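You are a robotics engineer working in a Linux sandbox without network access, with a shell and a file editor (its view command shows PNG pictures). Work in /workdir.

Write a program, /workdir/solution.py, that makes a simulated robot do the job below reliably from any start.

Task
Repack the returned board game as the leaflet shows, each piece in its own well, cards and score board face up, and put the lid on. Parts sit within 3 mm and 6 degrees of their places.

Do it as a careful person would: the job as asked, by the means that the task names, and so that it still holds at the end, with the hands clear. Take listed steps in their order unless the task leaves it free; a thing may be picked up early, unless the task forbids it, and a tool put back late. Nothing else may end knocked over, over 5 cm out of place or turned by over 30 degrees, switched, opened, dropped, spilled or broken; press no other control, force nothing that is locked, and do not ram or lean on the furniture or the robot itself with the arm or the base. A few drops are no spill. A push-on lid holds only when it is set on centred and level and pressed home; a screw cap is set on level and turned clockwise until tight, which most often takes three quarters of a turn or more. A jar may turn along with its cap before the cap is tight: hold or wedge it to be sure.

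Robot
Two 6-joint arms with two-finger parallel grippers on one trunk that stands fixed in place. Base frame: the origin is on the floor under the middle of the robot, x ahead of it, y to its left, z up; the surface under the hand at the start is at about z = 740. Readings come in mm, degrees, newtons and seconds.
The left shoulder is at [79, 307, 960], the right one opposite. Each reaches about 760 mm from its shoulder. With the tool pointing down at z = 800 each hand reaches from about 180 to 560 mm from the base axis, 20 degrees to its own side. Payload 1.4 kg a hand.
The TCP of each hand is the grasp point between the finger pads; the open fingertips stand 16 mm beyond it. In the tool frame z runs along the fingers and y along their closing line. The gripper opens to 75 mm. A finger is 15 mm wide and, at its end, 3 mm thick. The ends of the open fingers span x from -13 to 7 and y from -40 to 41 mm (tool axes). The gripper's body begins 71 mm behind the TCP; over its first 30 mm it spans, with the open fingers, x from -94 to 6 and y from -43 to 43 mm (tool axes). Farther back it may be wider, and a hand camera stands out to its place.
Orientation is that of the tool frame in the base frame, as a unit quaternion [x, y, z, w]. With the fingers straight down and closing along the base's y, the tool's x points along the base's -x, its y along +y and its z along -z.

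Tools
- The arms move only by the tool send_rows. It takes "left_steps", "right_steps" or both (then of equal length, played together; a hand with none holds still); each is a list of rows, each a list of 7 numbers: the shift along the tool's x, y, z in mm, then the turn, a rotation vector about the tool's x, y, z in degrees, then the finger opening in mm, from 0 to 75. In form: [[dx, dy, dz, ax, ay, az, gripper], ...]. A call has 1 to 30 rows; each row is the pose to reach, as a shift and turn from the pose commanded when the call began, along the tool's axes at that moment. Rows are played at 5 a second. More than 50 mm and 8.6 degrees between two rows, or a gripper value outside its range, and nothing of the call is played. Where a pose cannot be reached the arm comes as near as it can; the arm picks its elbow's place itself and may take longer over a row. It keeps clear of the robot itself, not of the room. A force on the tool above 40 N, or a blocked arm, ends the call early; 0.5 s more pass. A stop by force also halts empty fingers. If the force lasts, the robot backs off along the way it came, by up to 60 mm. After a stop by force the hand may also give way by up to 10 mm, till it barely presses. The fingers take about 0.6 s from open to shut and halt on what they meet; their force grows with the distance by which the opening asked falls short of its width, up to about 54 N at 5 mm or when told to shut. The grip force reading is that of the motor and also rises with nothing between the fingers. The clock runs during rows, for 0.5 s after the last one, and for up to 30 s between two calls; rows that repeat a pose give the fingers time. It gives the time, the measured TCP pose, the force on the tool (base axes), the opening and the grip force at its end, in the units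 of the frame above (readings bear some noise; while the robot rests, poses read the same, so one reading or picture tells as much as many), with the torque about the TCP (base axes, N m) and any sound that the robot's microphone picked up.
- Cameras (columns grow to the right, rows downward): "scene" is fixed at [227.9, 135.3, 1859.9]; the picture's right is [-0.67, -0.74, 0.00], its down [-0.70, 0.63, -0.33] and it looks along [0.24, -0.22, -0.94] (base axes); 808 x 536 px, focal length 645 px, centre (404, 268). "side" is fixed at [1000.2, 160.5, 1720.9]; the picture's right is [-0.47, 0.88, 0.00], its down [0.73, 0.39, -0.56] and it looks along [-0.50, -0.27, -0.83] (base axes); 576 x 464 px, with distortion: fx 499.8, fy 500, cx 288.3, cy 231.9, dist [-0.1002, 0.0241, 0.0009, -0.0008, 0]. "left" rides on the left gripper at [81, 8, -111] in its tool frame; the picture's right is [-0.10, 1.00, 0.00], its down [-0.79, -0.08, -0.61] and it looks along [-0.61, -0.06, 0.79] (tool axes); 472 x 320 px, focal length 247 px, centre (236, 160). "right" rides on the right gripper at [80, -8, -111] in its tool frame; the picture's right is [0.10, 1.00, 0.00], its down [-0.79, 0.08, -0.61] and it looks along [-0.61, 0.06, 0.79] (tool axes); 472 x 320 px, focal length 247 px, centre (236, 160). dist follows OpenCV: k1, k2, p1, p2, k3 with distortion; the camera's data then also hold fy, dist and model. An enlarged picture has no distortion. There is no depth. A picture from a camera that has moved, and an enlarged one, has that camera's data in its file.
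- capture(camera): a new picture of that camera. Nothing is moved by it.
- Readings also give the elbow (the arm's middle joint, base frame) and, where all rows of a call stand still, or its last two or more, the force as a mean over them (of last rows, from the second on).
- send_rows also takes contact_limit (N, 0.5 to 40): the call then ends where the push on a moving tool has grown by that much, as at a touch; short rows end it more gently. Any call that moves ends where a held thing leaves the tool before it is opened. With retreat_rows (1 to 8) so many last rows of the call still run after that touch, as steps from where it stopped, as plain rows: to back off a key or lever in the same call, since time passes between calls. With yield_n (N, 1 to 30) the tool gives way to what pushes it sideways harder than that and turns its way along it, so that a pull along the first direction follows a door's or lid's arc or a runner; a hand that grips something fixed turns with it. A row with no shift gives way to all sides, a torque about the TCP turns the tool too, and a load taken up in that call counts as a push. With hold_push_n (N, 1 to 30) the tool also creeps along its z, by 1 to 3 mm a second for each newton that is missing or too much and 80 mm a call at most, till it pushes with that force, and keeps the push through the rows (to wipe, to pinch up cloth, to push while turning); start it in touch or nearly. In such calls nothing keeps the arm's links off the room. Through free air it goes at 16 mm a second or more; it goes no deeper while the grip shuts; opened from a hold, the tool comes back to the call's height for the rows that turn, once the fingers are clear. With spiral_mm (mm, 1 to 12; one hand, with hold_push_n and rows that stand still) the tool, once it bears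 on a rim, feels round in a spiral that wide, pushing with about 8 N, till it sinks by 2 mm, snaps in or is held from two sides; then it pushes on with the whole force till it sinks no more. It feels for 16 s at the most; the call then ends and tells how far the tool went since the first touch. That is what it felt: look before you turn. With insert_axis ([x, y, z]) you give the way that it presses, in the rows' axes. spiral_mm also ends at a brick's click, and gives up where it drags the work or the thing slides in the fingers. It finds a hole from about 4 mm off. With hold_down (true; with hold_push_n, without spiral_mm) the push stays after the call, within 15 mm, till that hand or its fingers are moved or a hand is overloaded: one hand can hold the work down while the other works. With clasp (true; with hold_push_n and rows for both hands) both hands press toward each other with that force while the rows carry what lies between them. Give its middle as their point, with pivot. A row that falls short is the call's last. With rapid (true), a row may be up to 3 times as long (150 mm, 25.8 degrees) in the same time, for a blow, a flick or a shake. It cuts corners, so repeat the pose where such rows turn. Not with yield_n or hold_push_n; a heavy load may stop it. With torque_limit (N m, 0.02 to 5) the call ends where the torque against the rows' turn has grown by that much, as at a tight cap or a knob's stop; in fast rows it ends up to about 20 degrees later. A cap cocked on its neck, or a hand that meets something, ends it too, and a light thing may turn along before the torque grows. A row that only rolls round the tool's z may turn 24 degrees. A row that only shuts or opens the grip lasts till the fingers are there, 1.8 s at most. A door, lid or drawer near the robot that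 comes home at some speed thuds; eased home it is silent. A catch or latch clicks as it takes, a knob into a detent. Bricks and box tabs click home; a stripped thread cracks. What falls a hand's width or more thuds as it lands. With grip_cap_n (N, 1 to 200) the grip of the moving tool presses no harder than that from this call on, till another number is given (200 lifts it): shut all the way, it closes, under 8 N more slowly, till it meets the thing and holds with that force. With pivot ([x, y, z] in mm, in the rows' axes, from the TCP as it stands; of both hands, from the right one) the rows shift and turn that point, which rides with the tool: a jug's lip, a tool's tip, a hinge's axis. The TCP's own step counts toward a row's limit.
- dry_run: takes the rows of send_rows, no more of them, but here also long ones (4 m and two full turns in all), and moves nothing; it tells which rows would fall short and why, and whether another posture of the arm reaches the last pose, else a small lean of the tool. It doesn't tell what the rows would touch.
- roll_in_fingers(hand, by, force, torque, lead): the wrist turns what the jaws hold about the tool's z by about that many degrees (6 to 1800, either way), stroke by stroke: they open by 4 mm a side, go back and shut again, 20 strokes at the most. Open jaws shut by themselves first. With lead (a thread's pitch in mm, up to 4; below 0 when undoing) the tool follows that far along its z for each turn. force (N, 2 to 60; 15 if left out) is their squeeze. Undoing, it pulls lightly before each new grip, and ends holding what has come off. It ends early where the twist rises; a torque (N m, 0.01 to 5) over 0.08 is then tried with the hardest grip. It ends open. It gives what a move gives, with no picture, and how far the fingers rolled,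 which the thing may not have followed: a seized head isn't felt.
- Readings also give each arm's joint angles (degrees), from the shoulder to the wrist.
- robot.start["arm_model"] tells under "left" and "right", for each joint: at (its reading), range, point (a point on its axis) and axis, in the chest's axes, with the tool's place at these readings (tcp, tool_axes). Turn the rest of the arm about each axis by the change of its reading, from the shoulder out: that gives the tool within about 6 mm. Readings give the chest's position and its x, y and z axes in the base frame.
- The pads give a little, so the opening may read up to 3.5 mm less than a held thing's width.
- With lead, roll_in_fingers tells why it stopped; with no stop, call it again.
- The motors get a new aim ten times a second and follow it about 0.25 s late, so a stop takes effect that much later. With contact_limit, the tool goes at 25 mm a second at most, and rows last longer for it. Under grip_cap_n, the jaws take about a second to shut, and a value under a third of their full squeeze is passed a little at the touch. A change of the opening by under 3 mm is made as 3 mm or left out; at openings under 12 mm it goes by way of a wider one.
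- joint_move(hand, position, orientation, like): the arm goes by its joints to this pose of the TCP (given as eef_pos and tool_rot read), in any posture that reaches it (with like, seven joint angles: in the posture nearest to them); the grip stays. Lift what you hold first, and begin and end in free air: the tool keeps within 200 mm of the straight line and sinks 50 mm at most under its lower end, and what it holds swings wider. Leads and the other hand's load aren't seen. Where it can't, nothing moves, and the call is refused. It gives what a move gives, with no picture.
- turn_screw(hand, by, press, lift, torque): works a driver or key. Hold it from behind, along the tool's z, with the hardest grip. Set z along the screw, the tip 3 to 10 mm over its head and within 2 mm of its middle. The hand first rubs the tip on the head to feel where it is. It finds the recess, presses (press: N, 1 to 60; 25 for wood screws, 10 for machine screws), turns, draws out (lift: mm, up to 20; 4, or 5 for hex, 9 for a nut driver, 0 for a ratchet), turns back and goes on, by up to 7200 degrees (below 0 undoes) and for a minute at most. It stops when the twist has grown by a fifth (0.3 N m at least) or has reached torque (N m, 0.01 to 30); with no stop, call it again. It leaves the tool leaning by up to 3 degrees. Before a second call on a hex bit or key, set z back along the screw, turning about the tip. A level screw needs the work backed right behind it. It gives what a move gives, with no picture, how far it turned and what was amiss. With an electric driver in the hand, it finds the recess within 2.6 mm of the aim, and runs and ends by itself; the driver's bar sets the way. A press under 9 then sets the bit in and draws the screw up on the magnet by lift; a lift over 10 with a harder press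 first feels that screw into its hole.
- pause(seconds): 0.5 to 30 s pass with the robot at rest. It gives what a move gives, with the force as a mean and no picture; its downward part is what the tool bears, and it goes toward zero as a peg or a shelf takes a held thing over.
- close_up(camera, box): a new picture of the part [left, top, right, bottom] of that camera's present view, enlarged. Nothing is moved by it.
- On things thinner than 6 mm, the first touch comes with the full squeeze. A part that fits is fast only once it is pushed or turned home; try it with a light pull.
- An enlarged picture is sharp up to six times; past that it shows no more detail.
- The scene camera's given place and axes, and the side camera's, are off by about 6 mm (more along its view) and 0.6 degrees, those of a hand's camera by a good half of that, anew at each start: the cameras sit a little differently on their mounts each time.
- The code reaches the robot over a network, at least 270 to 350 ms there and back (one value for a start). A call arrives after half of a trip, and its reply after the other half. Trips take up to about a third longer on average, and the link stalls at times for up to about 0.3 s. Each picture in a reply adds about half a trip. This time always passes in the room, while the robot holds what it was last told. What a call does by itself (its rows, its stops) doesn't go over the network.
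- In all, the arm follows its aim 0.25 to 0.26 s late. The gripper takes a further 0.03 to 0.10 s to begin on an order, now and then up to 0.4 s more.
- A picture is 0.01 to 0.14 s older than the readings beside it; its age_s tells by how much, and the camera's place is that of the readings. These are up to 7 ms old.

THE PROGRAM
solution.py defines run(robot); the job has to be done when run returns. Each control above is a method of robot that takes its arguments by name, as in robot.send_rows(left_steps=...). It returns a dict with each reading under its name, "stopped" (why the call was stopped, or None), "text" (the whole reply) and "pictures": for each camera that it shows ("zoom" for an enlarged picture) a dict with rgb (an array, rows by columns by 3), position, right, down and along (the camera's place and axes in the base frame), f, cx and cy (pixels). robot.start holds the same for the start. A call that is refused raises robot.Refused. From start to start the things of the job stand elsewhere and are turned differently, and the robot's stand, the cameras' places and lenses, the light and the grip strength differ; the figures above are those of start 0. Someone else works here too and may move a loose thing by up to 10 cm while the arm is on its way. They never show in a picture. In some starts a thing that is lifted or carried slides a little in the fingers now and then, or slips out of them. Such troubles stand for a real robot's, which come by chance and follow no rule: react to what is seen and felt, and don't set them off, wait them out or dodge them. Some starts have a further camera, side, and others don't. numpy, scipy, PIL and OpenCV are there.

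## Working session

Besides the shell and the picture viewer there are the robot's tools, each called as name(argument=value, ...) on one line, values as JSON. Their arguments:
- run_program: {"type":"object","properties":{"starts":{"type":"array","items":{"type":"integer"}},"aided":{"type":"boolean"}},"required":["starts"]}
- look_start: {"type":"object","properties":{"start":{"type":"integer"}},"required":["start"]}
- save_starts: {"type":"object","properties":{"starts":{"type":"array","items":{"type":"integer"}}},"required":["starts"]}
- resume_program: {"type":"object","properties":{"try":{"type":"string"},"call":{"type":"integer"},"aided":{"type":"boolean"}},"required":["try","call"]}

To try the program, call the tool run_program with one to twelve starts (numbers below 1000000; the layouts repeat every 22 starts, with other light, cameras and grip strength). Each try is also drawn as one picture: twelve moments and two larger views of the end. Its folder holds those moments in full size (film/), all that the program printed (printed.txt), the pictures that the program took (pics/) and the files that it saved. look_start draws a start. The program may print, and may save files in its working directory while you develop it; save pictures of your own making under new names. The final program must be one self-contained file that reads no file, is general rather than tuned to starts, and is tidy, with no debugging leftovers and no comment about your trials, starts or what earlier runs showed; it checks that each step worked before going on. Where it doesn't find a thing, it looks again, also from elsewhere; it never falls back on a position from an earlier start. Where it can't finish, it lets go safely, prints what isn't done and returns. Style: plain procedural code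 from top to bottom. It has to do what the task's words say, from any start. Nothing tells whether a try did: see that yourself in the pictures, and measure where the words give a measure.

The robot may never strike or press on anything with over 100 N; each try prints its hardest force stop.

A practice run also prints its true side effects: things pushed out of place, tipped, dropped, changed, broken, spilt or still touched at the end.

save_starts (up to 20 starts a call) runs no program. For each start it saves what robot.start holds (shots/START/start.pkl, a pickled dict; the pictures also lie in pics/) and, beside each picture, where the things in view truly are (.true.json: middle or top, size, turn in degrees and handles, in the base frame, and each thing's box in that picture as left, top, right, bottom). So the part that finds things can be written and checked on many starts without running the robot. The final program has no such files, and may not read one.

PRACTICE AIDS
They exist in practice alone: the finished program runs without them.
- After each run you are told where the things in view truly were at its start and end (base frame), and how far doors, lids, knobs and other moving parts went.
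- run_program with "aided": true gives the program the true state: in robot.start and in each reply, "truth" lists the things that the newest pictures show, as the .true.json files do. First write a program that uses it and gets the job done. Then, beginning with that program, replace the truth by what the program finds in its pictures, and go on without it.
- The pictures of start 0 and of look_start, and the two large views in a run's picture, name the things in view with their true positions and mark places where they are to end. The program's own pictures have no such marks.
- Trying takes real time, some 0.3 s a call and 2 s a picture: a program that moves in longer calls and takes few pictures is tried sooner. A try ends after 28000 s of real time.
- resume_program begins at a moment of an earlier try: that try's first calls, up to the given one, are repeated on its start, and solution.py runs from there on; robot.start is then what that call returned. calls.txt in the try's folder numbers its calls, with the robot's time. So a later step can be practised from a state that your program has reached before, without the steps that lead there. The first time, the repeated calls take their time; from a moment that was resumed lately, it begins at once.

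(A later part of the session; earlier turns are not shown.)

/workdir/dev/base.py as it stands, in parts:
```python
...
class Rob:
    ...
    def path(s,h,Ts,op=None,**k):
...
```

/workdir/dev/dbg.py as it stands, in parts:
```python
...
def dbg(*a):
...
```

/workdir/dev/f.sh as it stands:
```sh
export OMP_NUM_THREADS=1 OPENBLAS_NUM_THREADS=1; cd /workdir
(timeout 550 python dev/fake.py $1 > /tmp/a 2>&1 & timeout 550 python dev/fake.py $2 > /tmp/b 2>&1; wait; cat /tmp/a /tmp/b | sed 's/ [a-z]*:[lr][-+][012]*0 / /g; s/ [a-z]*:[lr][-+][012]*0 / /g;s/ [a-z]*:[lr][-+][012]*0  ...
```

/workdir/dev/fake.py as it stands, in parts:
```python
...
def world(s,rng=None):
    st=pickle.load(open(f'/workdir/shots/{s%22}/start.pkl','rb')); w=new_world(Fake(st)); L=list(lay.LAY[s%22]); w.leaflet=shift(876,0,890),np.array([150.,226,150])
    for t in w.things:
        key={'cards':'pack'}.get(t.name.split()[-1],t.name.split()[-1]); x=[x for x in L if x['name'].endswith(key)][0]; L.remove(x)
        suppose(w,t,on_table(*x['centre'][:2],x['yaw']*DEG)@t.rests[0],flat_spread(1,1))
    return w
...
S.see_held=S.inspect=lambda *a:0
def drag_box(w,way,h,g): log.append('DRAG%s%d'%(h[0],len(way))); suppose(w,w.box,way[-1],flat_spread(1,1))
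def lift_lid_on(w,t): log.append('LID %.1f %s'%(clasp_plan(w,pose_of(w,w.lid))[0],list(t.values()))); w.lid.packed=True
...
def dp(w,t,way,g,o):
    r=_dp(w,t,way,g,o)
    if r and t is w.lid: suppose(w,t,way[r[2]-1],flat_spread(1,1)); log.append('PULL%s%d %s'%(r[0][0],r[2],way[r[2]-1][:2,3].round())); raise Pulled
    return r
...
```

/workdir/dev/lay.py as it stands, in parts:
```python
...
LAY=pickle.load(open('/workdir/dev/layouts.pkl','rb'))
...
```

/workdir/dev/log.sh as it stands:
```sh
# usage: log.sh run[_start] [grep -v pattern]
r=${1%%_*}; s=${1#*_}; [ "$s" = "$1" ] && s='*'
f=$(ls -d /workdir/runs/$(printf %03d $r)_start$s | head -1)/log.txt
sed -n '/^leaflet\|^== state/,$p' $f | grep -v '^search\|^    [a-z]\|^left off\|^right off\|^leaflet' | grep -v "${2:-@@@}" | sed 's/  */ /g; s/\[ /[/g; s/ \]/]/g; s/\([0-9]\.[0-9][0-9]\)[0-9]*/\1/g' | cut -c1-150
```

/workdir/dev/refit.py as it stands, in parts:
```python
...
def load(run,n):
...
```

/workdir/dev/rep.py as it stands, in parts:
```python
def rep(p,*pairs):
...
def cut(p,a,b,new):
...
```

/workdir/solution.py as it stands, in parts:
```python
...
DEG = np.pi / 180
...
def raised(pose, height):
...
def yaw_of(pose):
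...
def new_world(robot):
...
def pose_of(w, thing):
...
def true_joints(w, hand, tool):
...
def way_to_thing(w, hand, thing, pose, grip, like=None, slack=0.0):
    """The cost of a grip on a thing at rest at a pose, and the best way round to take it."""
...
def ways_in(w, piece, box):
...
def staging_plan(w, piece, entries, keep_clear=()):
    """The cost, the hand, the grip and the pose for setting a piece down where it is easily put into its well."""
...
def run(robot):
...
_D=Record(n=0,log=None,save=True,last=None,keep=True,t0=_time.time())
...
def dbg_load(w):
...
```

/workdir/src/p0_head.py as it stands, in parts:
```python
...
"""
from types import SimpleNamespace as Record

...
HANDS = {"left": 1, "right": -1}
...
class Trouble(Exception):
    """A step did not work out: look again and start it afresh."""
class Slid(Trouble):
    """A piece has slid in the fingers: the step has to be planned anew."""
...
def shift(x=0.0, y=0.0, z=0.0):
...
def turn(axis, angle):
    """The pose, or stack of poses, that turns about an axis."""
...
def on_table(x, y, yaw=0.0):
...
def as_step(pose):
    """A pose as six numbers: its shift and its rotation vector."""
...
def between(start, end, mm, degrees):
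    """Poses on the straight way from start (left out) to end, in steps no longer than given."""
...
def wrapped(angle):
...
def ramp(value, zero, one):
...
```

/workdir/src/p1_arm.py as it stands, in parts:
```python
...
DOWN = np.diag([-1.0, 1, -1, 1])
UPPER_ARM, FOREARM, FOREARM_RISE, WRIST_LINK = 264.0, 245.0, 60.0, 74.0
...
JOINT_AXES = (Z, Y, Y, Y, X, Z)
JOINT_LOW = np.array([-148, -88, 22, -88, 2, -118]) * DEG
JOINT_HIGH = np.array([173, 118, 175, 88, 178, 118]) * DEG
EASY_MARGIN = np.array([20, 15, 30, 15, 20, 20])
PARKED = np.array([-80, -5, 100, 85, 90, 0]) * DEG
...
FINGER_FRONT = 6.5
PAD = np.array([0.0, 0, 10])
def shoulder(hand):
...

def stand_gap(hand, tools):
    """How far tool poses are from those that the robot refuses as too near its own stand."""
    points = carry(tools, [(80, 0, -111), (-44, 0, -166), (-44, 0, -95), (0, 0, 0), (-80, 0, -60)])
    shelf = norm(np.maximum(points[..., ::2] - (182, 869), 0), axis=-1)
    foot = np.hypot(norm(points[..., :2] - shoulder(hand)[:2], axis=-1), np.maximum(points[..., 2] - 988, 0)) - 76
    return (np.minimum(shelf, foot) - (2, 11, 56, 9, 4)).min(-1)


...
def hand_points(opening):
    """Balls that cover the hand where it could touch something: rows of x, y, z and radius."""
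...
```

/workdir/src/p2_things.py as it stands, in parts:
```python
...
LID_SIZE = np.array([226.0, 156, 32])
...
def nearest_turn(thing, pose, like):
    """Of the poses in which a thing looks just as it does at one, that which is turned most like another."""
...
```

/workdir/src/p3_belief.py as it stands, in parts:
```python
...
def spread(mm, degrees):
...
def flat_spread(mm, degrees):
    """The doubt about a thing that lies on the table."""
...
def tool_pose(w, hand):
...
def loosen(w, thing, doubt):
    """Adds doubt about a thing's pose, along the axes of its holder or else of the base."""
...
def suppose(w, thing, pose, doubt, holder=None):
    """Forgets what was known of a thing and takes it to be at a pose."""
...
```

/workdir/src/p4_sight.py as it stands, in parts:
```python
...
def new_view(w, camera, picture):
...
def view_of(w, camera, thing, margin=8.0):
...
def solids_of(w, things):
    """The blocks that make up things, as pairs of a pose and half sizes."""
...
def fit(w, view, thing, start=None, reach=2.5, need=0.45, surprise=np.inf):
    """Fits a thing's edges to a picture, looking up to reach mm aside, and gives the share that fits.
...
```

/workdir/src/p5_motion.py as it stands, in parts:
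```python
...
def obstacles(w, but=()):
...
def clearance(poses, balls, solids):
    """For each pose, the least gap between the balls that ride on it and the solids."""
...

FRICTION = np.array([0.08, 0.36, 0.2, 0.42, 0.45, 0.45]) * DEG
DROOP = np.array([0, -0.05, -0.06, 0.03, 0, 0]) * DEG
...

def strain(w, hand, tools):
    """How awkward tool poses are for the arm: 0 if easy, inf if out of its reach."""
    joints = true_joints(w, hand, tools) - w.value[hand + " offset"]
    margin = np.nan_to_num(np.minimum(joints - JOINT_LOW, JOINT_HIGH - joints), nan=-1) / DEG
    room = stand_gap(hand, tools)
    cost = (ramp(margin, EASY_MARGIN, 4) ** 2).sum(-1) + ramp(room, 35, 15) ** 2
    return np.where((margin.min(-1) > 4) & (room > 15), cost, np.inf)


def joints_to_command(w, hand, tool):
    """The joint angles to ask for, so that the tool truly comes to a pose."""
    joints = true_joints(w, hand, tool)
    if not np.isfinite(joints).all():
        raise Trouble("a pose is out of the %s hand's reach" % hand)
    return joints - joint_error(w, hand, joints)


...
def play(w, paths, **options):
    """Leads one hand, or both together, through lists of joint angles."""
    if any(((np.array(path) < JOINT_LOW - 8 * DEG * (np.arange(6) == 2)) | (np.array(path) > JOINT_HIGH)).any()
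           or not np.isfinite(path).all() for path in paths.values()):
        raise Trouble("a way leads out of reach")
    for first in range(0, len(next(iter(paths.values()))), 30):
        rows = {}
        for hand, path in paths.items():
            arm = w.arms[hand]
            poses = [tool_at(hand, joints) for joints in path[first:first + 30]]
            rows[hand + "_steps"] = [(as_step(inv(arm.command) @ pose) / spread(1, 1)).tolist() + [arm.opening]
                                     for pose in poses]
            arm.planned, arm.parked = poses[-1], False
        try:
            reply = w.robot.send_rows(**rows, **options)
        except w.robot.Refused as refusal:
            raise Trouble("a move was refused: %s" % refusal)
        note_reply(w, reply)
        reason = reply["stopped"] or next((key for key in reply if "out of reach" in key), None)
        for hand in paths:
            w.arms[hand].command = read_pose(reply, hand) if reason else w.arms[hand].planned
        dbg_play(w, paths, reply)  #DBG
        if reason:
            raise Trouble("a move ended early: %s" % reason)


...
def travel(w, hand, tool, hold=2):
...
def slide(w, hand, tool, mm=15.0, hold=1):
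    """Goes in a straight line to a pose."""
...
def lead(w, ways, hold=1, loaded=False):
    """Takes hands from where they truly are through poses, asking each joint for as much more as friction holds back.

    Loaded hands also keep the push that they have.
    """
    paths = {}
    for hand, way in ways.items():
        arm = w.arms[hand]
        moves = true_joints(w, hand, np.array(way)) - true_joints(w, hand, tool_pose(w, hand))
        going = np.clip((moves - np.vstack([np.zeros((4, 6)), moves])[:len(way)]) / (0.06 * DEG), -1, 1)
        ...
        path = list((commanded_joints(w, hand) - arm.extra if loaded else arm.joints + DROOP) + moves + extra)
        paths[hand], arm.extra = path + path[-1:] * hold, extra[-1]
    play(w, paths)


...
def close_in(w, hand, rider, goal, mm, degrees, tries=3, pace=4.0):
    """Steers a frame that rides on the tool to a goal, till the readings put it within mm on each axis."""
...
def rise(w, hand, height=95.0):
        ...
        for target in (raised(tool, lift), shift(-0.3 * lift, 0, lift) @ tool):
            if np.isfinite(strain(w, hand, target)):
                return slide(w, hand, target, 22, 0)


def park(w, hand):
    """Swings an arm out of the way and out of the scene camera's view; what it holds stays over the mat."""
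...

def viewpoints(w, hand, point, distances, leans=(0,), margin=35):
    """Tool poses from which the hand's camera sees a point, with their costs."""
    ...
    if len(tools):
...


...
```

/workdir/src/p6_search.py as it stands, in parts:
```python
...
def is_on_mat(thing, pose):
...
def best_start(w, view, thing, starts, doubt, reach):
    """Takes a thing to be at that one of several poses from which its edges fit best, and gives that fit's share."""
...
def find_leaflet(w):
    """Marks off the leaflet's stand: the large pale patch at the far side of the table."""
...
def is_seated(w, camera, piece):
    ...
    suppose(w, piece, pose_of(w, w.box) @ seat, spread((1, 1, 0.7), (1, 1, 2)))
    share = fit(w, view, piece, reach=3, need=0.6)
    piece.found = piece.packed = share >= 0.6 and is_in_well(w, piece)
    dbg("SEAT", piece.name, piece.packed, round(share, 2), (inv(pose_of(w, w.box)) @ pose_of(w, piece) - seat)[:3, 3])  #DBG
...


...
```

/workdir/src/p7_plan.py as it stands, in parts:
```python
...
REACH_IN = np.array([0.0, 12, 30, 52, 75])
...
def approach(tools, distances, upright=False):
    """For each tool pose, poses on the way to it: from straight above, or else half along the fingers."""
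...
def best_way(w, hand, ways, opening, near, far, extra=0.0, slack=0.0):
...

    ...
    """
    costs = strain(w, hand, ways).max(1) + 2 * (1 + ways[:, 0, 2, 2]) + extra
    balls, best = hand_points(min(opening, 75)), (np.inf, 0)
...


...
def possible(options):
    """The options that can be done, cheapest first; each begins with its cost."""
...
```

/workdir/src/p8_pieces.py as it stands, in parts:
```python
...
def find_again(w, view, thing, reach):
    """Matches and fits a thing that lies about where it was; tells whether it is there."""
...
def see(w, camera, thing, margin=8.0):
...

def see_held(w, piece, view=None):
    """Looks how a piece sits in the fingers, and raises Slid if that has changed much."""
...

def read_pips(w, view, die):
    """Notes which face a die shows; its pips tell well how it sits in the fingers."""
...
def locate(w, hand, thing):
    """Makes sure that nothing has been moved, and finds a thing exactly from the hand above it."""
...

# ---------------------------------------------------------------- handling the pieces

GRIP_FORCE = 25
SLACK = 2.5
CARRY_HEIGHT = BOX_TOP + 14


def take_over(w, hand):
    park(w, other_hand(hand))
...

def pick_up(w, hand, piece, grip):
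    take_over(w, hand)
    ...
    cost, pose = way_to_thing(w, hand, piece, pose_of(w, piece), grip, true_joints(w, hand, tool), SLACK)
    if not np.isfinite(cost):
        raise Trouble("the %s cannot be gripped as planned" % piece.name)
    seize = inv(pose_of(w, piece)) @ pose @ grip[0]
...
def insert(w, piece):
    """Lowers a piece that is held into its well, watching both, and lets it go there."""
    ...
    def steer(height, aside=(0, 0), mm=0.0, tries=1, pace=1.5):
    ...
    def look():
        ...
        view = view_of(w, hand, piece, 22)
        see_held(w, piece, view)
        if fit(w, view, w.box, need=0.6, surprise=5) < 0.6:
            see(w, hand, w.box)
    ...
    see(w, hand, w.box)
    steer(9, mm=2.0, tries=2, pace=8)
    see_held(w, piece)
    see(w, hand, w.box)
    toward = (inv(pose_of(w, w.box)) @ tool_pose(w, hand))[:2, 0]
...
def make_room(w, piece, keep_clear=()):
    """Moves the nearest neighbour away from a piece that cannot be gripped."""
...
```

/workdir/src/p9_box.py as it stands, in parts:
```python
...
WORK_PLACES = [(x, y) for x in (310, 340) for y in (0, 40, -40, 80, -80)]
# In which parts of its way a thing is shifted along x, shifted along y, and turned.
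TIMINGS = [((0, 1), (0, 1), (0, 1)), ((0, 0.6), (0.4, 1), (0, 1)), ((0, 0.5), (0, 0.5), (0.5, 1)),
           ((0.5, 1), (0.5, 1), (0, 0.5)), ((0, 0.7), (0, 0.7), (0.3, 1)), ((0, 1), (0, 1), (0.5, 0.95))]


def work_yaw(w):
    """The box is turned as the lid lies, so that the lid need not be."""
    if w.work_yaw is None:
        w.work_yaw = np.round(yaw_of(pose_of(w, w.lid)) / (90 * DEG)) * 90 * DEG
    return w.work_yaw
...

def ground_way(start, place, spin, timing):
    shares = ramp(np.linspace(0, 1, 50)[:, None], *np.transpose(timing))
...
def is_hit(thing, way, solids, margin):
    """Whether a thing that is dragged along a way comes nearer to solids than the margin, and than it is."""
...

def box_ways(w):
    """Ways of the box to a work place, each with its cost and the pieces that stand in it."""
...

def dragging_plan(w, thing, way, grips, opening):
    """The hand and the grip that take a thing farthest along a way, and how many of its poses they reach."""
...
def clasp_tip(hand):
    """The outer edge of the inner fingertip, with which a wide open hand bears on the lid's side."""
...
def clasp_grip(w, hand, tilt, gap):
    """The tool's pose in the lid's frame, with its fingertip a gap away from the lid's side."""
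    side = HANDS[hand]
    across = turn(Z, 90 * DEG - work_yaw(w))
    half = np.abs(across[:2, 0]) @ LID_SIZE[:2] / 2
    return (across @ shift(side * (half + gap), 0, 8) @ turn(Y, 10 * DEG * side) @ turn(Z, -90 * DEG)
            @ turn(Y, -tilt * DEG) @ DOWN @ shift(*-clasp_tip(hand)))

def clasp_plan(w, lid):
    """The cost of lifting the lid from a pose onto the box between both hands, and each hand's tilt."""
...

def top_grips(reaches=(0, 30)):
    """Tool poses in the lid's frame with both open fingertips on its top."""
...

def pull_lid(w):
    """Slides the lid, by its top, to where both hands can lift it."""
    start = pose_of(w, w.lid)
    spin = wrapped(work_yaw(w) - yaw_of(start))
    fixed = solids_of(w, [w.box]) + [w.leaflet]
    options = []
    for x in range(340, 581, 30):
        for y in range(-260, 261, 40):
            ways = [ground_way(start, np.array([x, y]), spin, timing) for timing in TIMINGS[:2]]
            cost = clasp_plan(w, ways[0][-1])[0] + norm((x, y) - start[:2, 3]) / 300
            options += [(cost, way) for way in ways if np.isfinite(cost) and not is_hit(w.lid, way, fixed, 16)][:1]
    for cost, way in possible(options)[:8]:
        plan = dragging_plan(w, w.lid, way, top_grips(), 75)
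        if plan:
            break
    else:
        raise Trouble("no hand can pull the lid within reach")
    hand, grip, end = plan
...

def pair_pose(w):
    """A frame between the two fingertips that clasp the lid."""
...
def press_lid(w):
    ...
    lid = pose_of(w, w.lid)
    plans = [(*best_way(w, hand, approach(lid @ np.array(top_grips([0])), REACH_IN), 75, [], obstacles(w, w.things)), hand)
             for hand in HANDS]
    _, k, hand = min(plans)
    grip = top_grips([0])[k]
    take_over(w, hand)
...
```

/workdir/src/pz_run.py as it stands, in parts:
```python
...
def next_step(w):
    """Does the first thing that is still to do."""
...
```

View /workdir/v/a.png

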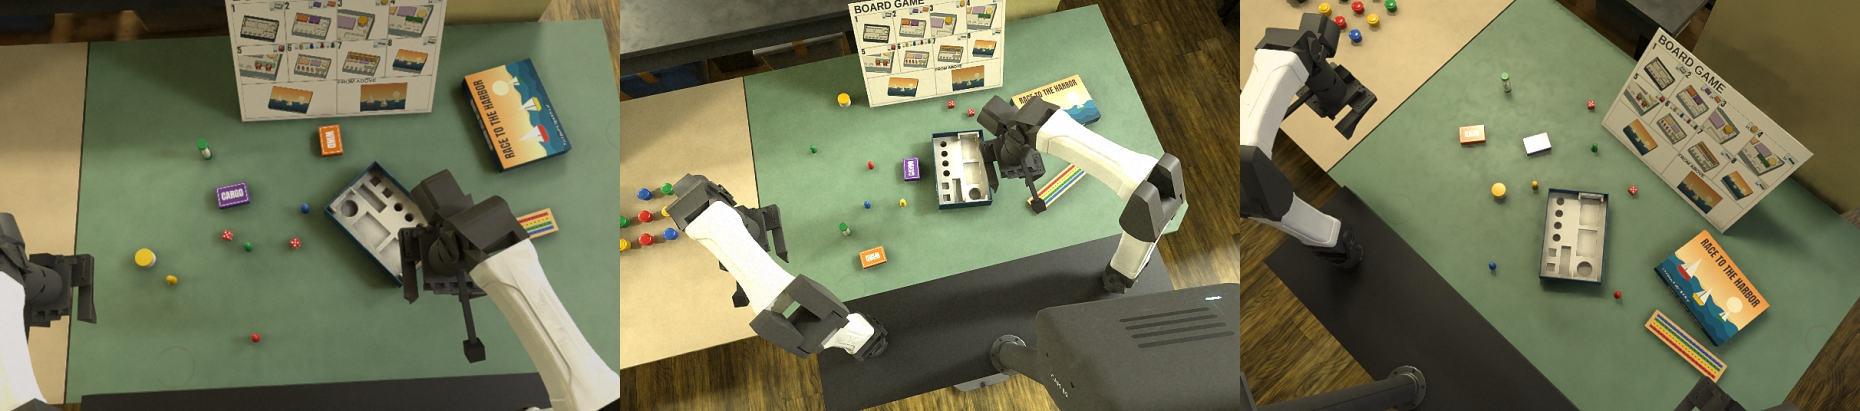

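```bash
cd /workdir && cat > dev/st.py <<'E'
import sys,pickle,glob; sys.path[:0]=['/workdir','/workdir/dev']
import solution as S; from solution import *
S._D.save=False
def state(run,n):
    r,_,s=run.partition('_'); d=glob.glob('/workdir/runs/%03d_start%s'%(int(r),s or '*'))[0]
    w=new_world(Record(start=pickle.load(open(d+'/state/start.pkl','rb')))); S._D.resume=(d,n); dbg_load(w); return w
def piece(w,name): return [t for t in w.things if t.name.startswith(name)][0]
E
cat > /tmp/t.py <<'E'
from st import *
w=state('31_2',323); p=piece(w,'second')
print(pose_of(w,p)[:3,3],yaw_of(pose_of(w,p))/DEG)
for g in p.grips:
    c,P=way_to_thing(w,'left',p,pose_of(w,p),g)
    print(round(c,2),true_joints(w,'left',P@g[0])/DEG, true_joints(w,'left',raised(P@g[0],40))/DEG)
print(staging_plan(w,p,ways_in(w,p,pose_of(w,w.box)))[2][0])
E
cd dev && PYTHONPATH=. python /tmp/t.py; cat lay.py
```

```text
import sys,pickle; sys.path[:0]=['/workdir/dev']
import numpy as np,cv2
from mont import mont
LAY=pickle.load(open('/workdir/dev/layouts.pkl','rb'))
C={'box':(120,60,0),'pawn':(0,150,0),'die':(0,0,220),'timer':(0,0,0),'tub':(0,190,230),'pack':(200,0,200),'board':(60,120,180),'lid':(200,160,0)}
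def px(p): return (int(140-p[1]*.24),int(190-(p[0]-100)*.24))
def draw(L,title):
    im=np.full((195,290,3),255,np.uint8); cv2.rectangle(im,(0,0),(289,194),(0,0,0))
    for s in (1,-1): cv2.circle(im,px((60,300*s)),int(520*.24),(220,220,220))
    cv2.rectangle(im,px((245,110)),px((395,-110)),(200,200,255)); cv2.line(im,px((725,226)),px((725,-226)),(150,150,150))
    for t in L:
        k=t['name'].split()[-1]
        if k not in C: continue
        a=np.radians(t['yaw']); R=np.array([[np.cos(a),-np.sin(a)],[np.sin(a),np.cos(a)]]); h=np.array(t['size'][:2])/2
        P=[px(R@(h*s)+t['centre'][:2]) for s in ((1,1),(1,-1),(-1,-1),(-1,1))]; cv2.polylines(im,[np.array(P)],True,C[k],1,cv2.LINE_AA)
        if k in('box','lid'): cv2.line(im,px(t['centre']),px(R@(0,60)+t['centre'][:2]),C[k])
    cv2.putText(im,title,(4,14),0,.45,(0,0,0)); return im
if __name__=='__main__': cv2.imwrite('/workdir/v/a.png',mont([draw(LAY[s],str(s)) for s in range(22)],5))Traceback (most recent call last):
  File "/tmp/t.py", line 1, in <module>
    from st import *
  File "/workdir/dev/st.py", line 2, in <module>
    import solution as S; from solution import *
    ^^^^^^^^^^^^^^^^^^^^
  File "/workdir/solution.py", line 12, in <module>
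    import cv2
ModuleNotFoundError: No module named 'cv2'
```

```bash
cd /workdir/dev && cp /tmp/t.py tt.py && python tt.py
```

```text
[613.19 183.7  749.05] 64.90583546418145
inf [ 2.54   nan   nan   nan 71.01 66.01] [ 2.5    nan   nan   nan 71.02 65.97]
inf [ 4.98   nan   nan   nan 79.99 69.5 ] [ 4.94   nan   nan   nan 80.   69.46]
inf [ 7.71   nan   nan   nan 89.33 72.56] [ 7.66   nan   nan   nan 89.34 72.51]
inf [10.66   nan   nan   nan 98.97 75.32] [10.61   nan   nan   nan 98.97 75.28]
inf [ 13.73    nan    nan    nan 108.84  77.93] [ 13.68    nan    nan    nan 108.84  77.87]
0.3 [ 10.48  61.79  65.54  22.23  81.68 -12.15] [ 10.43  58.    63.3   28.28  81.66 -12.2 ]
0.51 [  9.64  55.73  82.87   1.14  79.17 -11.19] [  9.58  50.92  81.74   7.09  79.13 -11.24]
0.69 [  9.04  53.81  92.   -13.    77.46 -10.21] [  8.99  48.31  91.56  -7.05  77.41 -10.25]
0.84 [  8.58  53.48  97.83 -24.    76.17  -9.24] [  8.53  47.44  97.95 -18.07  76.13  -9.28]
inf [ 24.73    nan    nan    nan 147.63  89.22] [ 24.67    nan    nan    nan 147.63  89.11]
[[-0.85  0.    0.53 -5.3 ]
 [ 0.    1.    0.    0.  ]
 [-0.53  0.   -0.85 13.48]
 [ 0.    0.    0.    1.  ]]
```

```bash
cd /workdir/dev && cat > tt.py <<'E'
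from st import *
w=state('31_2',323); p=piece(w,'second'); h='left'
c,h,g,place=staging_plan(w,p,ways_in(w,p,pose_of(w,w.box)))
tool=way_to_thing(w,h,p,pose_of(w,p),g)[1]@g[0]
w.arms[h].joints=np.array([10.054,49.561,70.447,33.026,85.665,-4.516])*DEG
print(tool_pose(w,h),approach(tool,REACH_IN)[-1],true_joints(w,h,tool_pose(w,h))/DEG)
w2=state('31_2',330); P=pose_of(w2,piece(w2,'second')); print(P[:3,3],yaw_of(P)/DEG)
w.value[p.name]=P
for k,t in enumerate(P@p.turns):
    print(k,strain(w,h,approach(t@g[0],REACH_IN)),true_joints(w,h,t@g[0])/DEG)
cost,pose=way_to_thing(w,h,p,P,g,true_joints(w,h,tool),SLACK); print(cost,yaw_of(pose)/DEG)
E
python tt.py; grep -n "" ../runs/031_start2/calls.txt | sed -n '324,329p' | cut -c1-200
```

```text
[[ -0.78   0.42   0.47 586.97]
 [  0.36   0.91  -0.22 194.34]
 [ -0.52   0.    -0.85 835.63]
 [  0.     0.     0.     1.  ]] [[ -0.77   0.42   0.48 589.65]
 [  0.36   0.91  -0.23 194.73]
 [ -0.53  -0.    -0.85 834.62]
 [  0.     0.     0.     1.  ]] [ 10.    50.09  70.06  30.01  81.88 -12.33]
[609.52 185.75 748.93] 65.94523687266415
0 [inf inf inf inf inf] [ 17.35    nan    nan    nan 120.93  82.11]
1 [inf inf inf inf inf] [ 12.85    nan    nan    nan  95.28 170.02]
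2 [inf inf inf inf inf] [   6.39     nan     nan     nan   59.02 -110.79]
3 [0. 0. 0. 0. 0.] [ 10.43  60.75  67.66  21.07  82.17 -11.28]
0.3531000945368717 -24.054769186471216
324:324 586.6 s send_rows
325:325 586.9 s capture
326:326 587.4 s close_up
327:327 588.7 s send_rows
328:328 594.0 s send_rows
329:329 595.0 s joint_move
```

```bash
cd /workdir/dev && cat >> tt.py <<'E'
S.take_over=S.travel=S.locate=S.see=lambda *a:0
def pl(w,paths,**k): print(np.array(paths[h])/DEG); raise SystemExit
S.play=pl
pick_up(w,h,p,g)
E
python tt.py | tail -14
```

```text
0 [inf inf inf inf inf] [ 17.35    nan    nan    nan 120.93  82.11]
1 [inf inf inf inf inf] [ 12.85    nan    nan    nan  95.28 170.02]
2 [inf inf inf inf inf] [   6.39     nan     nan     nan   59.02 -110.79]
3 [0. 0. 0. 0. 0.] [ 10.43  60.75  67.66  21.07  82.17 -11.28]
0.3531000945368717 -24.054769186471216
[[10.15   nan   nan   nan 85.84 -4.2 ]
 [10.22   nan   nan   nan 86.02 -3.99]
 [10.26   nan   nan   nan 86.18 -3.96]
 [10.3    nan   nan   nan 86.2  -3.92]
 [10.34   nan   nan   nan 86.22 -3.88]
 [10.38   nan   nan   nan 86.24 -3.85]
 [10.42   nan   nan   nan 86.26 -3.81]
 [10.46   nan   nan   nan 86.28 -3.78]
 [10.46   nan   nan   nan 86.28 -3.78]]
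```

```bash
cd /workdir && grep -n "68[5-9]\.\|69[0-2]\." runs/031_start1/calls.txt | head -12; awk '$1>=392 && $1<=412 {print $1,$2,$3,"F",$16,$17,$18,"P",$19,$20,$21}' runs/031_start1/joints.txt; r=runs/031_start1/dbg;  python dev/mont.py v/a.png 4 420 $r/0244.jpg $r/0245.jpg $r/0246.jpg $r/0248.jpg
```

```text
399:399 686.4 s send_rows
400:400 688.0 s send_rows
401:401 688.4 s close_up
402:402 691.0 s send_rows
403:403 691.3 s close_up
404:404 692.9 s close_up
392 left 5 F -0.6 0.6 3.1 P 273.05 44.75 803.31
395 left 3 F -1.0 0.9 2.6 P 271.96 45.12 797.05
397 left 2 F -4.2 4.0 0.9 P 272.87 44.49 797.67
399 left 4 F -0.1 0.4 2.4 P 272.11 44.92 793.71
400 left 4 F -1.4 0.6 2.2 P 272.35 44.95 789.41
402 left 3 F 0.1 -1.1 -4.4 P 275.62 43.52 843.32
405 left 3 F 0.1 -1.7 -3.1 P 272.83 45.5 843.95
406 left 1 F 0.2 -1.6 -2.5 P 274.28 44.84 856.78
407 left 14 F 1.4 -0.1 -3.5 P 312.12 413.96 892.3
409 left 17 F -1.2 0.8 2.0 P 398.58 296.2 818.21
410 left 8 F -5.3 7.8 18.7 P 407.86 279.5 769.93
411 left 2 F -6.0 6.4 16.7 P 409.81 278.58 769.65
412 left 2 F -7.4 1.2 11.1 P 411.24 278.03 769.82
```

View /workdir/v/a.png

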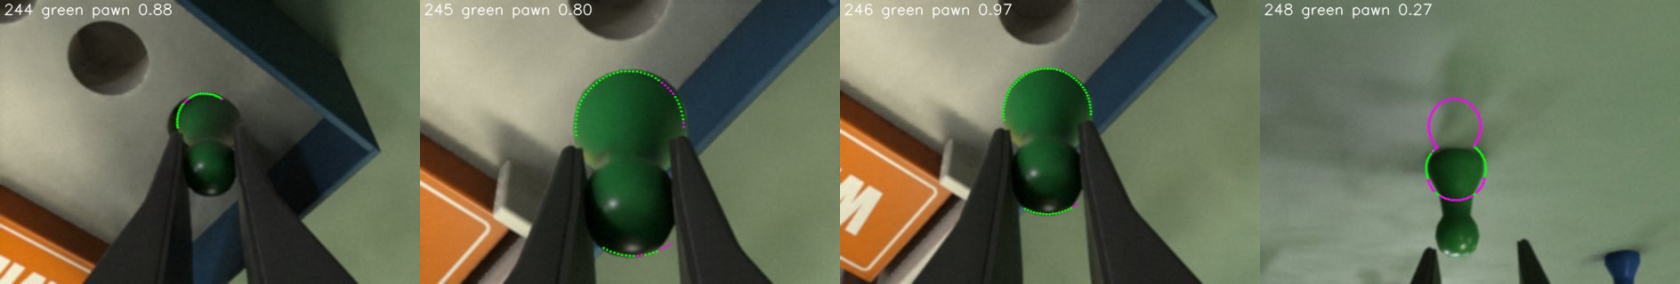

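```bash
cd /workdir && python - <<'E'
import sys; sys.path.insert(0,'dev')
from rep import *
# reach margin in mm
rep('src/p1_arm.py','JOINT_LOW = np.array([-148, -88, 22, -88, 2, -118]) * DEG','JOINT_LOW = np.array([-148, -88, 10, -88, 2, -118]) * DEG',
 'EASY_MARGIN = np.array([20, 15, 30, 15, 20, 20])','EASY_MARGIN = np.array([20, 15, 20, 15, 20, 20])',
 'def stand_gap(hand, tools):','''def spare_reach(joints):
    """By how much more the arm could stretch."""
    bend = joints[..., 2] - np.arctan2(FOREARM_RISE, FOREARM)
    return (UPPER_ARM + np.hypot(FOREARM, FOREARM_RISE)) * (1 - np.cos(bend / 2))


def stand_gap(hand, tools):''')
cut('src/p5_motion.py','def strain(','def joints_to_command','''def strain(w, hand, tools, slack=0.0):
    """How awkward tool poses are for the arm: 0 if easy, inf if out of its reach."""
    joints = true_joints(w, hand, tools) - w.value[hand + " offset"]
    margin = np.nan_to_num(np.minimum(joints - JOINT_LOW, JOINT_HIGH - joints), nan=-1) / DEG
    room, spare = stand_gap(hand, tools), np.nan_to_num(spare_reach(joints))
    cost = (ramp(margin, EASY_MARGIN, 4) ** 2).sum(-1) + ramp(room, 35, 15) ** 2 + 2 * ramp(spare, 40, 10) ** 2
    return np.where((margin.min(-1) > 4 - slack) & (room > 15 - slack) & (spare > 11 - 3.5 * slack), cost, np.inf)


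''')
rep('src/p5_motion.py','''    if any(((np.array(path) < JOINT_LOW - 8 * DEG * (np.arange(6) == 2)) | (np.array(path) > JOINT_HIGH)).any()
           or not np.isfinite(path).all() for path in paths.values()):''','''    if not all(((JOINT_LOW < path) & (path < JOINT_HIGH)).all() for path in map(np.array, paths.values())):''',
 'paths[hand], arm.extra = path + path[-1:] * hold, extra[-1]','paths[hand], arm.extra = path + path[-1:] * hold, np.nan_to_num(extra[-1])',
 'if np.isfinite(strain(w, hand, target)):','if np.isfinite(strain(w, hand, target, SLACK)):',
 'FRICTION = np','SLACK = 2.5\nFRICTION = np')
rep('src/p7_plan.py','costs = strain(w, hand, ways).max(1)','costs = strain(w, hand, ways, slack).max(1)')
rep('src/p8_pieces.py','SLACK = 2.5\n','')
cut('src/p8_pieces.py','def see_held(','def read_pips','''def follow_held(w, view, piece, need):
    """Fits a piece that should sit in the fingers as it did, and gives the share that fits."""
    if w.arms[piece.holder].width < piece.width / 2:
        raise Trouble("the %s has slipped out of the fingers" % piece.name)
    loosen(w, piece, spread((0.2, 0.1, 0.4), (0.2, 0.8, 0.2)))
    return fit(w, view, piece, need=need, surprise=4)


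def see_held(w, piece):
    """Looks, well above all else, how a piece sits in the fingers, and raises Slid if that has changed much."""
    hand, held, at = piece.holder, w.value[piece.name], w.index[piece.name]
    view = view_of(w, hand, piece, 14)
    share = follow_held(w, view, piece, np.inf)
    cov, values, pads = w.cov.copy(), dict(w.value), tool_pose(w, hand) @ shift(*PAD)
    slides = [pads @ shift(0, 0, mm) @ turn(Y, degrees * DEG) @ shift(*-PAD) @ held
              for degrees in (0, -12, 12, -26, 26, -42, 42) for mm in (0, 4, -4, 8, 12)]
    best_start(w, view, piece, slides[:1 if share >= 0.72 else None], spread((3, 0.3, 3), (0.7, 10, 0.7)), 2.5)
    better = fit(w, view, piece)
    moved = as_step(inv(held) @ w.value[piece.name])
    beyond_doubt = moved @ inv(cov[at, at] + w.cov[at, at]) @ moved > 3.5 ** 2
    slid = as_step(shift(*-PAD) @ w.value[piece.name] @ inv(held) @ shift(*PAD))
    dbg("  slide?", round(share, 2), round(better, 2), slid / spread(1, 1), np.sqrt(moved @ inv(cov[at, at] + w.cov[at, at]) @ moved).round(1))  #DBG
    if better < max(share + 0.12, 0.55) and not (beyond_doubt and min(share, better + 0.03) >= max(share, 0.72)):
        w.cov, w.value = cov, values
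        if fit(w, view, piece, need=0.35, surprise=4) < 0.35:
            raise Trouble("the %s is not seen in the fingers" % piece.name)
    elif np.abs(slid / spread(2, 4)).max() > 1:
        dbg("SLID", slid / spread(1, 1))  #DBG
        raise Slid("the %s has slid in the fingers" % piece.name)


''')
rep('src/p8_pieces.py','''        see_held(w, piece, view)
        if fit(w, view, w.box''','''        if follow_held(w, view, piece, 0.35) < 0.35:
            dbg("SLID? lost")  #DBG
            raise Slid("the %s has slid in the fingers" % piece.name)
        if fit(w, view, w.box''',
'''    steer(9, mm=2.0, tries=2, pace=8)
    see_held(w, piece)
    see(w, hand, w.box)''','''    steer(9, mm=2.0, tries=2, pace=8)
    see(w, hand, w.box)''',
'min(share, better + 0.03) >= max(share, 0.72)','better + 0.03 >= share >= 0.72')
rep('src/p6_search.py','''    share = fit(w, view, piece, reach=3, need=0.6)
    piece.found = piece.packed = share >= 0.6 and''','''    share = fit(w, view, piece, reach=3, need=0.52)
    piece.found = piece.packed = share >= 0.52 and''')
E
python dev/build.py
cat > dev/leaf.py <<'E'
from st import *
import lay
out={}
for s in range(22):
    st=pickle.load(open(f'/workdir/shots/{s}/start.pkl','rb')); w=new_world(Record(start=st)); w.overview=new_view(w,'scene',st['pictures']['scene'])
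    for t,key in ((w.box,'box'),(w.lid,'lid')):
        x=[x for x in lay.LAY[s] if x['name'].endswith(key)][0]; suppose(w,t,on_table(*x['centre'][:2],x['yaw']*DEG)@t.rests[0],flat_spread(1,1))
    find_leaflet(w); out[s]=w.leaflet; print(s,w.leaflet[0][:2,3].round(),round(yaw_of(w.leaflet[0])/DEG),w.leaflet[1][1].round(),end=' | ')
pickle.dump(out,open('/workdir/dev/leaflets.pkl','wb'))
E
cd dev; python leaf.py; sed -i "s/w.leaflet=shift(876,0,890),np.array(\[150.,226,150\])/w.leaflet=pickle.load(open('\/workdir\/dev\/leaflets.pkl','rb'))[s%22]/" fake.py; cd ..; echo; sh dev/f.sh "10 13 15 8" "16 6 9 3"
```

```text
2362 lines
0 [ 867. -188.] 2 226.0 | 1 [866. -58.] 0 226.0 | 2 [ 891. -102.] 0 226.0 | 3 [866.  48.] 0 230.0 | 4 [ 832. -143.] -19 186.0 | 5 [895. 123.] 5 227.0 | 6 [867. -95.] 1 226.0 | 7 [861. -92.] 0 220.0 | 8 [ 893. -102.] -2 225.0 | 9 [893.  15.] 1 225.0 | 10 [873. -55.] 1 226.0 | 11 [883.   0.] -1 226.0 | 12 [895. -70.] -1 225.0 | 13 [884. -41.] -4 225.0 | 14 [871. 145.] 0 233.0 | 15 [871.  80.] 0 228.0 | 16 [892. -99.] -3 226.0 | 17 [886. -58.] 0 226.0 | 18 [877. -74.] -4 232.0 | 19 [891. -62.] 0 226.0 | 20 [ 879. -134.] 2 226.0 | 21 [933.  10.] -1 225.0 | 
10 8s [310. -40.] DRAGr50 ora:r+49> tim:l+54>^ sco:r+0 TROUBLE no hand can pull the lid within reach
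13 4s [310.   0.] DRAGr50 gre:l+32> TROUBLE no hand can grip the tub
15 12s [310.   0.] DRAGr50 tim:l+54>^ gre:l+32> red:l+58> PULLr50 [ 490. -100.] LID 0.5 [12, 0]
8 27s [310.   0.] tim:l+54>^ DRAGr50 pur:l+42> tub:l+32> fir:l+32> red:r+54> PULLr50 [ 490. -100.] LID 0.5 [12, 0]
16 11s [310.   0.] blu:l+0> DRAGr50 tim:l+54>^ fir:r+49> gre:l+42> TROUBLE no hand can grip the second die
6 29s [310. -80.] gre:r+0> DRAGr50 pur:l+42> tub:r+42> tim:l-45>^ yel:l+42> sco:r+10> PULLr40 [ 490. -236.] PULLr50 [ 490. -100.] LID 0.5 [12, 0]
9 17s [310.   0.] DRAGr50 tub:l+32> tim:l+54>^ fir:r+42> red:r+49> sco:r+0> PULLr50 [ 490. -100.] LID 0.5 [12, 0]
3 12s [310.   0.] DRAGr50 red:l+32> ora:l+54> tim:l-45>^ sco:r-10 PULLr50 [ 490. -100.] LID 0.5 [12, 0]
```

```bash
cd /workdir && for s in 1 3; do sh dev/log.sh 31_$s ' fit \| again\| width\|== state\| play' | sed -n '/^CLASP/,$p' | cut -c1-140; done; cd dev; python -c "
import lay
print([(s,round(x['yaw'])) for s in range(22) for x in lay.LAY[s] if x['name'].endswith('lid')])"
```

```text
CLASP inf {'left': 0, 'right': 0} [677.67 -441.86 756.02] -60.01 t=1094/571
PULL 1.4 right 50 [490. -140.] 35.0 t=1094/572
CLASP 0.2 {'left': 12, 'right': 12} [498.71 -143.79 756.03] -89.88 t=1127/585
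LID [104.53 183.87 -18.34 -0.45 0.02 -0.27] [[-7.6, 11.4, 5.7], [1.8, -7.1, 2.6]] [-0.09 0.02 -0.01 -0.11 0.55 0.06] [-0.16 -0.02 0.01 0.09 
LID [103.75 180.37 50.78 -1.47 -1.01 -0.62] [[2.5, 1.1, 1.1], [-2.9, -4.4, -1.8]] [0.03 0. -0.01 0.08 0.63 0.03] [-0.04 -0.02 0.01 0.16 0.56
LID [-5.2 -8.29 63.34 2.84 -2.99 -1.3] [[4.6, 2.3, -1.4], [4.7, -1.8, -0.8]] [-0.08 0.07 -0.02 0.05 0.57 -0.24] [-0.04 -0.02 -0. 0.22 0.27 0
LID [-3.91 -4.93 45.2 3.62 -2.58 -0.42] [[2.2, 3.6, 2.1], [-4.3, -3.9, -0.3]] [-0.08 0.07 -0.01 0.05 0.59 -0.32] [-0.02 -0.02 -0.01 0.28 0.5
LID [-5.62 -3.42 42.49 4.45 -3.01 0.3] [[3.3, 0.1, -0.4], [0.3, -4.8, 3.2]] [-0.14 0.11 -0.02 0.05 0.41 -0.27] [0.07 -0.02 -0.02 0.23 0.57 0
LID [-5.07 -4.8 32.68 4.44 -3.42 0.03] [[-0.5, 3.1, 3.1], [-0.7, -5.1, 2.8]] [-0.18 0.16 -0.02 0.08 0.29 -0.32] [0.05 -0.01 0.03 0.1 0.6 0.3
LID [0.46 7. 18.57 -1.52 -0.13 -0.1] [[-4.4, 6.2, -0.1], [-5.6, -3.7, 0.6]] [-0.14 0.1 0. 0.11 0.45 -0.34] [-0.05 -0.05 0.08 0.06 0.2 0.19] 
LID [0.57 5.91 6.55 -1.75 0.09 0.04] [[1.0, 4.3, 3.4], [0.0, -2.8, 3.3]] [-0.1 0.12 0. 0.1 0.59 -0.13] [-0.1 -0.05 0.07 0.08 0.23 0.15] t=11
LID [0.2 5.22 2.4 -0.37 -0.04 -0.01] [[3.0, 3.8, 1.3], [4.4, -4.4, -1.6]] [-0.1 0.12 0. 0.12 0.69 -0.21] [-0.11 -0.05 0.08 0.06 0.14 0.14] t
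PRESS [2.8 -2.9 19.5] [0.87 -0.9 3.56] t=1222/635
HOME 1.06 0.44 t=1232/639
CLASP inf {'left': 0, 'right': 0} [571.84 -168.01 756.04] -86.93 t=830/406
PULL 0.8 right 50 [490. -140.] 20.0 t=830/407
CLASP 0.7 {'left': 12, 'right': 12} [512.48 -140.41 756.04] -83.91 t=856/417
LID [137.44 206.42 -18.92 -0.16 0.32 7.14] [[-7.3, 11.5, 6.5], [8.3, -6.8, 2.1]] [-0.08 -0.04 -0.01 0.09 0.77 -0.04] [-0.4 -0.03 0. 0.15 0.0
LID [138.57 206.2 54.24 -0.86 0.81 7.67] [[-12.1, 10.5, -0.6], [11.3, -3.2, -0.7]] [0.07 -0.09 -0.04 0.27 1.04 -0.01] [-0.51 -0.03 -0. 0.1 0
LID [-2.08 -8.07 63.06 2.87 -3.35 -4.31] [[5.2, 0.6, -1.4], [4.0, -1.2, -1.0]] [-0.02 -0.11 -0.05 0.33 0.54 -0.02] [-0.59 -0.01 0.01 0.35 -0
LID [-4.72 -6.23 47.25 4.12 -1.89 0.41] [[3.4, 1.9, -2.1], [-3.3, -2.8, 1.2]] [0.02 -0.13 -0.08 0.32 0.5 -0.04] [-0.59 -0.02 -0.01 0.37 -0. 
LID [-6.85 -2.97 41.21 4.61 -4.14 0.08] [[-2.7, 3.4, 2.9], [-4.0, -5.2, -0.2]] [-0.01 -0.14 -0.08 0.35 0.58 0.02] [-0.5 -0.06 -0.04 0.37 -0.
LID [-4.39 -4.43 33.01 4.21 -2.77 0.46] [[-2.2, 5.1, 2.7], [-0.2, -2.8, 2.8]] [0.07 -0.12 -0.11 0.35 0.62 -0.] [-0.51 -0.06 -0.03 0.41 0.15 
LID [0.25 1.9 20.3 -1.67 0. -0.17] [[-3.3, 7.4, 0.6], [-5.3, -4.5, 1.0]] [0.13 -0.1 -0.15 0.28 0.9 0.08] [-0.5 -0.06 -0.03 0.39 0.12 -0.48] 
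LID [0.44 0.74 7.59 -0.67 0.43 -0.14] [[-0.7, 2.9, 3.4], [0.1, -4.0, 2.9]] [0.18 -0.09 -0.18 0.25 0.93 0.1] [-0.48 -0.06 -0.04 0.38 0.15 -0.
LID [0.61 0.72 1.63 0.05 0.26 -0.08] [[0.7, 4.9, 4.1], [0.6, -4.0, 2.1]] [0.14 -0.1 -0.17 0.24 0.95 0.07] [-0.43 -0.04 -0.01 0.56 -0.19 -0.6
PRESS [-0.6 -0.8 22.8] [1.23 1.28 5.42] t=961/481
HOME 1.85 0.16 t=974/486
[(0, 106), (1, -60), (2, -77), (3, -87), (4, -80), (5, -98), (6, 61), (7, -84), (8, -72), (9, -102), (10, 15), (11, -93), (12, 87), (13, -83), (14, -83), (14, -83), (15, 91), (16, -102), (17, -165), (18, -86), (19, -85), (20, -90), (21, -85)]
```

```bash
cd /workdir && python - <<'E'
import sys; sys.path.insert(0,'dev')
from rep import *
src=open('src/p9_box.py').read()
i=src.index('def ground_way('); j=src.index('def box_ways(')
common=src[i:j]
k=src.index('def dragging_plan('); l=src.index('def drag_box(')
plan=src[k:l]
src=src.replace(common,'').replace(plan,'')
t=src[src.index('# In which parts'):src.index('def work_yaw')]
src=src.replace(t,'\n\n')
open('src/p9_box.py','w').write(src)
drag='''

# ---------------------------------------------------------------- dragging things over the mat

'''+t+common+plan+'''def top_grips(thing, reaches=(0,)):
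    """Tool poses in a thing's frame with both fingertips on its top, some way short of its middle."""
    return [turn(Z, yaw) @ shift(-reach, 0, thing.size[2] / 2) @ turn(Y, -tilt * DEG) @ DOWN @ shift(-FINGER_FRONT, 0, -16)
            for yaw in around(24) for reach in reaches for tilt in (10, 22, 34, 44, 51, 56) if tilt > 0.6 * reach]


def pull(w, thing, ways, reaches, opening, push):
    """Slides a thing along the first of some ways that a hand can follow, with the fingertips pushing on its top.

    Tells whether there was such a way.
    """
    for way in ways:
        plan = dragging_plan(w, thing, way, top_grips(thing, reaches), opening)
        if plan:
            break
    else:
        return False
    hand, grip, end = plan
    dbg("PULL", thing.name, hand, end, way[0][:2, 3], way[-1][:2, 3], np.degrees(np.arccos(-grip[2, 2])).round())  #DBG
    take_over(w, hand)
    w.arms[hand].opening = opening
    travel(w, hand, approach(way[0] @ grip, REACH_IN)[-1])
    locate(w, hand, thing)
    for height, mm in ((14, 3), (3, 2)):
        close_in(w, hand, np.eye(4), raised(nearest_turn(thing, pose_of(w, thing), way[0]) @ grip, height), mm, 2, pace=8)
        if height > 3:
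            see(w, hand, thing)
    tools = [tool_pose(w, hand)]
    for pose in [nearest_turn(thing, pose_of(w, thing), way[0]), *way[end - 1:6:-7][::-1]]:
        tools += between(tools[-1], raised(pose @ grip, -push), 4 if len(tools) == 1 else 8, 3)
    thing.found = False
    lead(w, {hand: tools[1:]}, 3)
    moved = tool_pose(w, hand) @ inv(grip)
    suppose(w, thing, on_table(*moved[:2, 3], yaw_of(moved)) @ thing.rests[0], flat_spread(15, 8))
    slide(w, hand, approach(tool_pose(w, hand), [75])[0], 10)
    park(w, hand)
    thing.found = find_again(w, view_of(w, "scene", thing, 50), thing, 45)
    if not thing.found:
        raise Trouble("the %s has not come along" % thing.name)
    return True


def pull_nearer(w, piece):
    """Slides a flat piece that lies far out towards the robot, and tells whether it could."""
    start = pose_of(w, piece)
    away = min((start[:2, 3] - shoulder(hand)[:2] for hand in HANDS), key=norm)
    if norm(away) < 540 or piece.size[2] > piece.size[0] or start[2, 2] < 0.9 or not is_on_mat(piece, start):
        return False
    ways = [ground_way(start, start[:2, 3] - turn(Z, aside * DEG)[:2, :2] @ away * length / norm(away), 0, TIMINGS[0])
            for length in (90, 50) for aside in (0, -25, 25, -50, 50)]
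    ways = [way for way in ways if not is_hit(piece, way, obstacles(w, [piece])[1:], 20)]
    return pull(w, piece, ways, [0], piece.size[1] / 3, 10)
'''
s=open('src/p8_pieces.py').read()
a=s.index('\n\n# ---------------------------------------------------------------- handling the pieces')
tk=s[s.index('def take_over'):s.index('def pick_up')]
s=s.replace(tk,'')
s=s[:a]+drag+s[a:]
open('src/p8_pieces.py','w').write(s)
rep('src/p5_motion.py','def viewpoints(',tk+'def viewpoints(')
rep('src/p8_pieces.py','''    if not np.isfinite(cost):
        return make_room(w, piece)''','''    if not np.isfinite(cost):
        return pull_nearer(w, piece) or make_room(w, piece)''')
cut('src/p9_box.py','def top_grips(','def pair_pose','''def pull_lid(w):
    """Slides the lid towards a place where both hands can lift it."""
    start = pose_of(w, w.lid)
    spin = wrapped(work_yaw(w) - yaw_of(start))
    fixed = solids_of(w, [w.box]) + [w.leaflet]
    options = []
    for x in range(340, 581, 30):
        for y in range(-260, 261, 40):
            ways = [ground_way(start, np.array([x, y]), spin, timing) for timing in TIMINGS]
            cost = clasp_plan(w, ways[0][-1])[0] + norm((x, y) - start[:2, 3]) / 300
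            if np.isfinite(cost):
                options += islice(((cost, way) for way in ways if not is_hit(w.lid, way, fixed, 16)), 1)
    if not pull(w, w.lid, [way for _, way in possible(options)[:8]], (0, 30), 75, 14):
        raise Trouble("no hand can pull the lid within reach")


''')
rep('src/p0_head.py','from types import','from itertools import islice\nfrom types import')
rep('src/p9_box.py','np.array(top_grips([0]))','np.array(top_grips(w.lid))','grip = top_grips([0])[k]','grip = top_grips(w.lid)[k]',
'''    """The box is turned as the lid lies, so that the lid need not be."""
    if w.work_yaw is None:
        w.work_yaw = np.round(yaw_of(pose_of(w, w.lid)) / (90 * DEG)) * 90 * DEG''','''    """The box is to stand across the robot's front, that way round which is nearer to how the lid lies."""
    if w.work_yaw is None:
        w.work_yaw = np.copysign(90 * DEG, yaw_of(pose_of(w, w.lid)))''',
'''    side = HANDS[hand]
    across = turn(Z, 90 * DEG - work_yaw(w))
    half = np.abs(across[:2, 0]) @ LID_SIZE[:2] / 2
    return (across @ shift(side * (half + gap), 0, 8) @ turn(Y, 10 * DEG * side) @ turn(Z, -90 * DEG)
            @ turn(Y, -tilt * DEG) @ DOWN @ shift(*-clasp_tip(hand)))''','''    side = HANDS[hand]
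    return (turn(Z, 90 * DEG - work_yaw(w)) @ shift(side * (LID_SIZE[0] / 2 + gap), 0, 8) @ turn(Y, 10 * DEG * side)
            @ turn(Z, -90 * DEG) @ turn(Y, -tilt * DEG) @ DOWN @ shift(*-clasp_tip(hand)))''')
rep('src/p8_pieces.py','((0, 1), (0, 1), (0.5, 0.95))]','((0, 1), (0, 1), (0.5, 0.95)),\n           ((0, 0.35), (0.3, 1), (0.3, 0.7))]')
rep('dev/fake.py',"if r and t is w.lid:","if r and t is not w.box:")
E
python dev/build.py; sh dev/f.sh "10 13 17 1" "16 6 4 0"
```

```text
2394 lines
10 11s [310.   0.] DRAGr50 ora:r+49> tim:l+54>^ sco:r+0 PULLr50 [ 490. -100.] LID 0.5 [12, 0]
13 4s [310.   0.] DRAGr50 gre:l+32> TROUBLE no hand can grip the tub
17 22s [310. -80.] tim:r+54>^ DRAGr50 ora:r+42> pur:l+42> blu:l+0 yel:l+42> sco:r+20> PULLr50 [ 490. -100.] LID 0.5 [12, 0]
1 35s [310.   0.] fir:r+0> sec:l+20> yel:l+0> DRAGr50 tub:l+32> tim:l-36>^ sco:r+0 PULLr50 [ 490. -100.] LID 0.5 [12, 0]
16 15s [310.   0.] blu:l+0> DRAGr50 tim:l+54>^ fir:r+49> PULLl50 [664. 188.] sec:l+42> gre:l+42> PULLr50 [ 490. -100.] LID 0.5 [12, 0]
6 30s [310. -80.] gre:r+0> DRAGr50 pur:l+42> tub:r+42> tim:l-45>^ yel:l+42> sco:r+10> PULLr50 [ 490. -100.] LID 0.5 [12, 0]
4 37s [310. -40.] tub:l+0> DRAGr50 tim:l+54>^ sec:l+49> TROUBLE no hand can grip the first die
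0 26s [310.   0.] fir:l+0> DRAGr46 DRAGl50 ora:l+54> tim:l-45>^ blu:l+32> PULLr50 [ 490. -100.] LID 0.5 [12, 0]
```

```bash
cd /workdir/dev && grep -m1 leaflet ../runs/031_start4/log.txt; cat > tt.py <<'E'
from fake import *
w=world(13)
try:
    for k in range(10): next_step(w)
except Trouble as e: print(e)
p=w.pieces[2]; P=pose_of(w,p); print(P[:3,3])
for g in top_grips(p)[::1]:
    T=P@g; j=true_joints(w,'left',T)
    if np.isfinite(j).all(): print(j/DEG,spare_reach(j).round(1),strain(w,'left',approach(T,REACH_IN)),clearance(T[None],hand_points(12),obstacles(w,[p])),clearance(T[None],hand_points(12),solids_of(w,[p])))
E
python tt.py
```

```text
leaflet (array([ 886., -135.,  890.]), np.float64(-0.0), array([150., 223., 150.]))
no hand can grip the tub
[773. 262. 753.]
[ 1.82 82.82 30.43 10.96 84.05 -4.03] 5.5 [ inf 1.85 0.96 0.3  0.02] [14.43] [0.]
[ 4.92 83.78 28.4  12.31 99.04  6.16] 4.2 [ inf  inf 1.1  0.39 0.05] [4.21] [0.]
```

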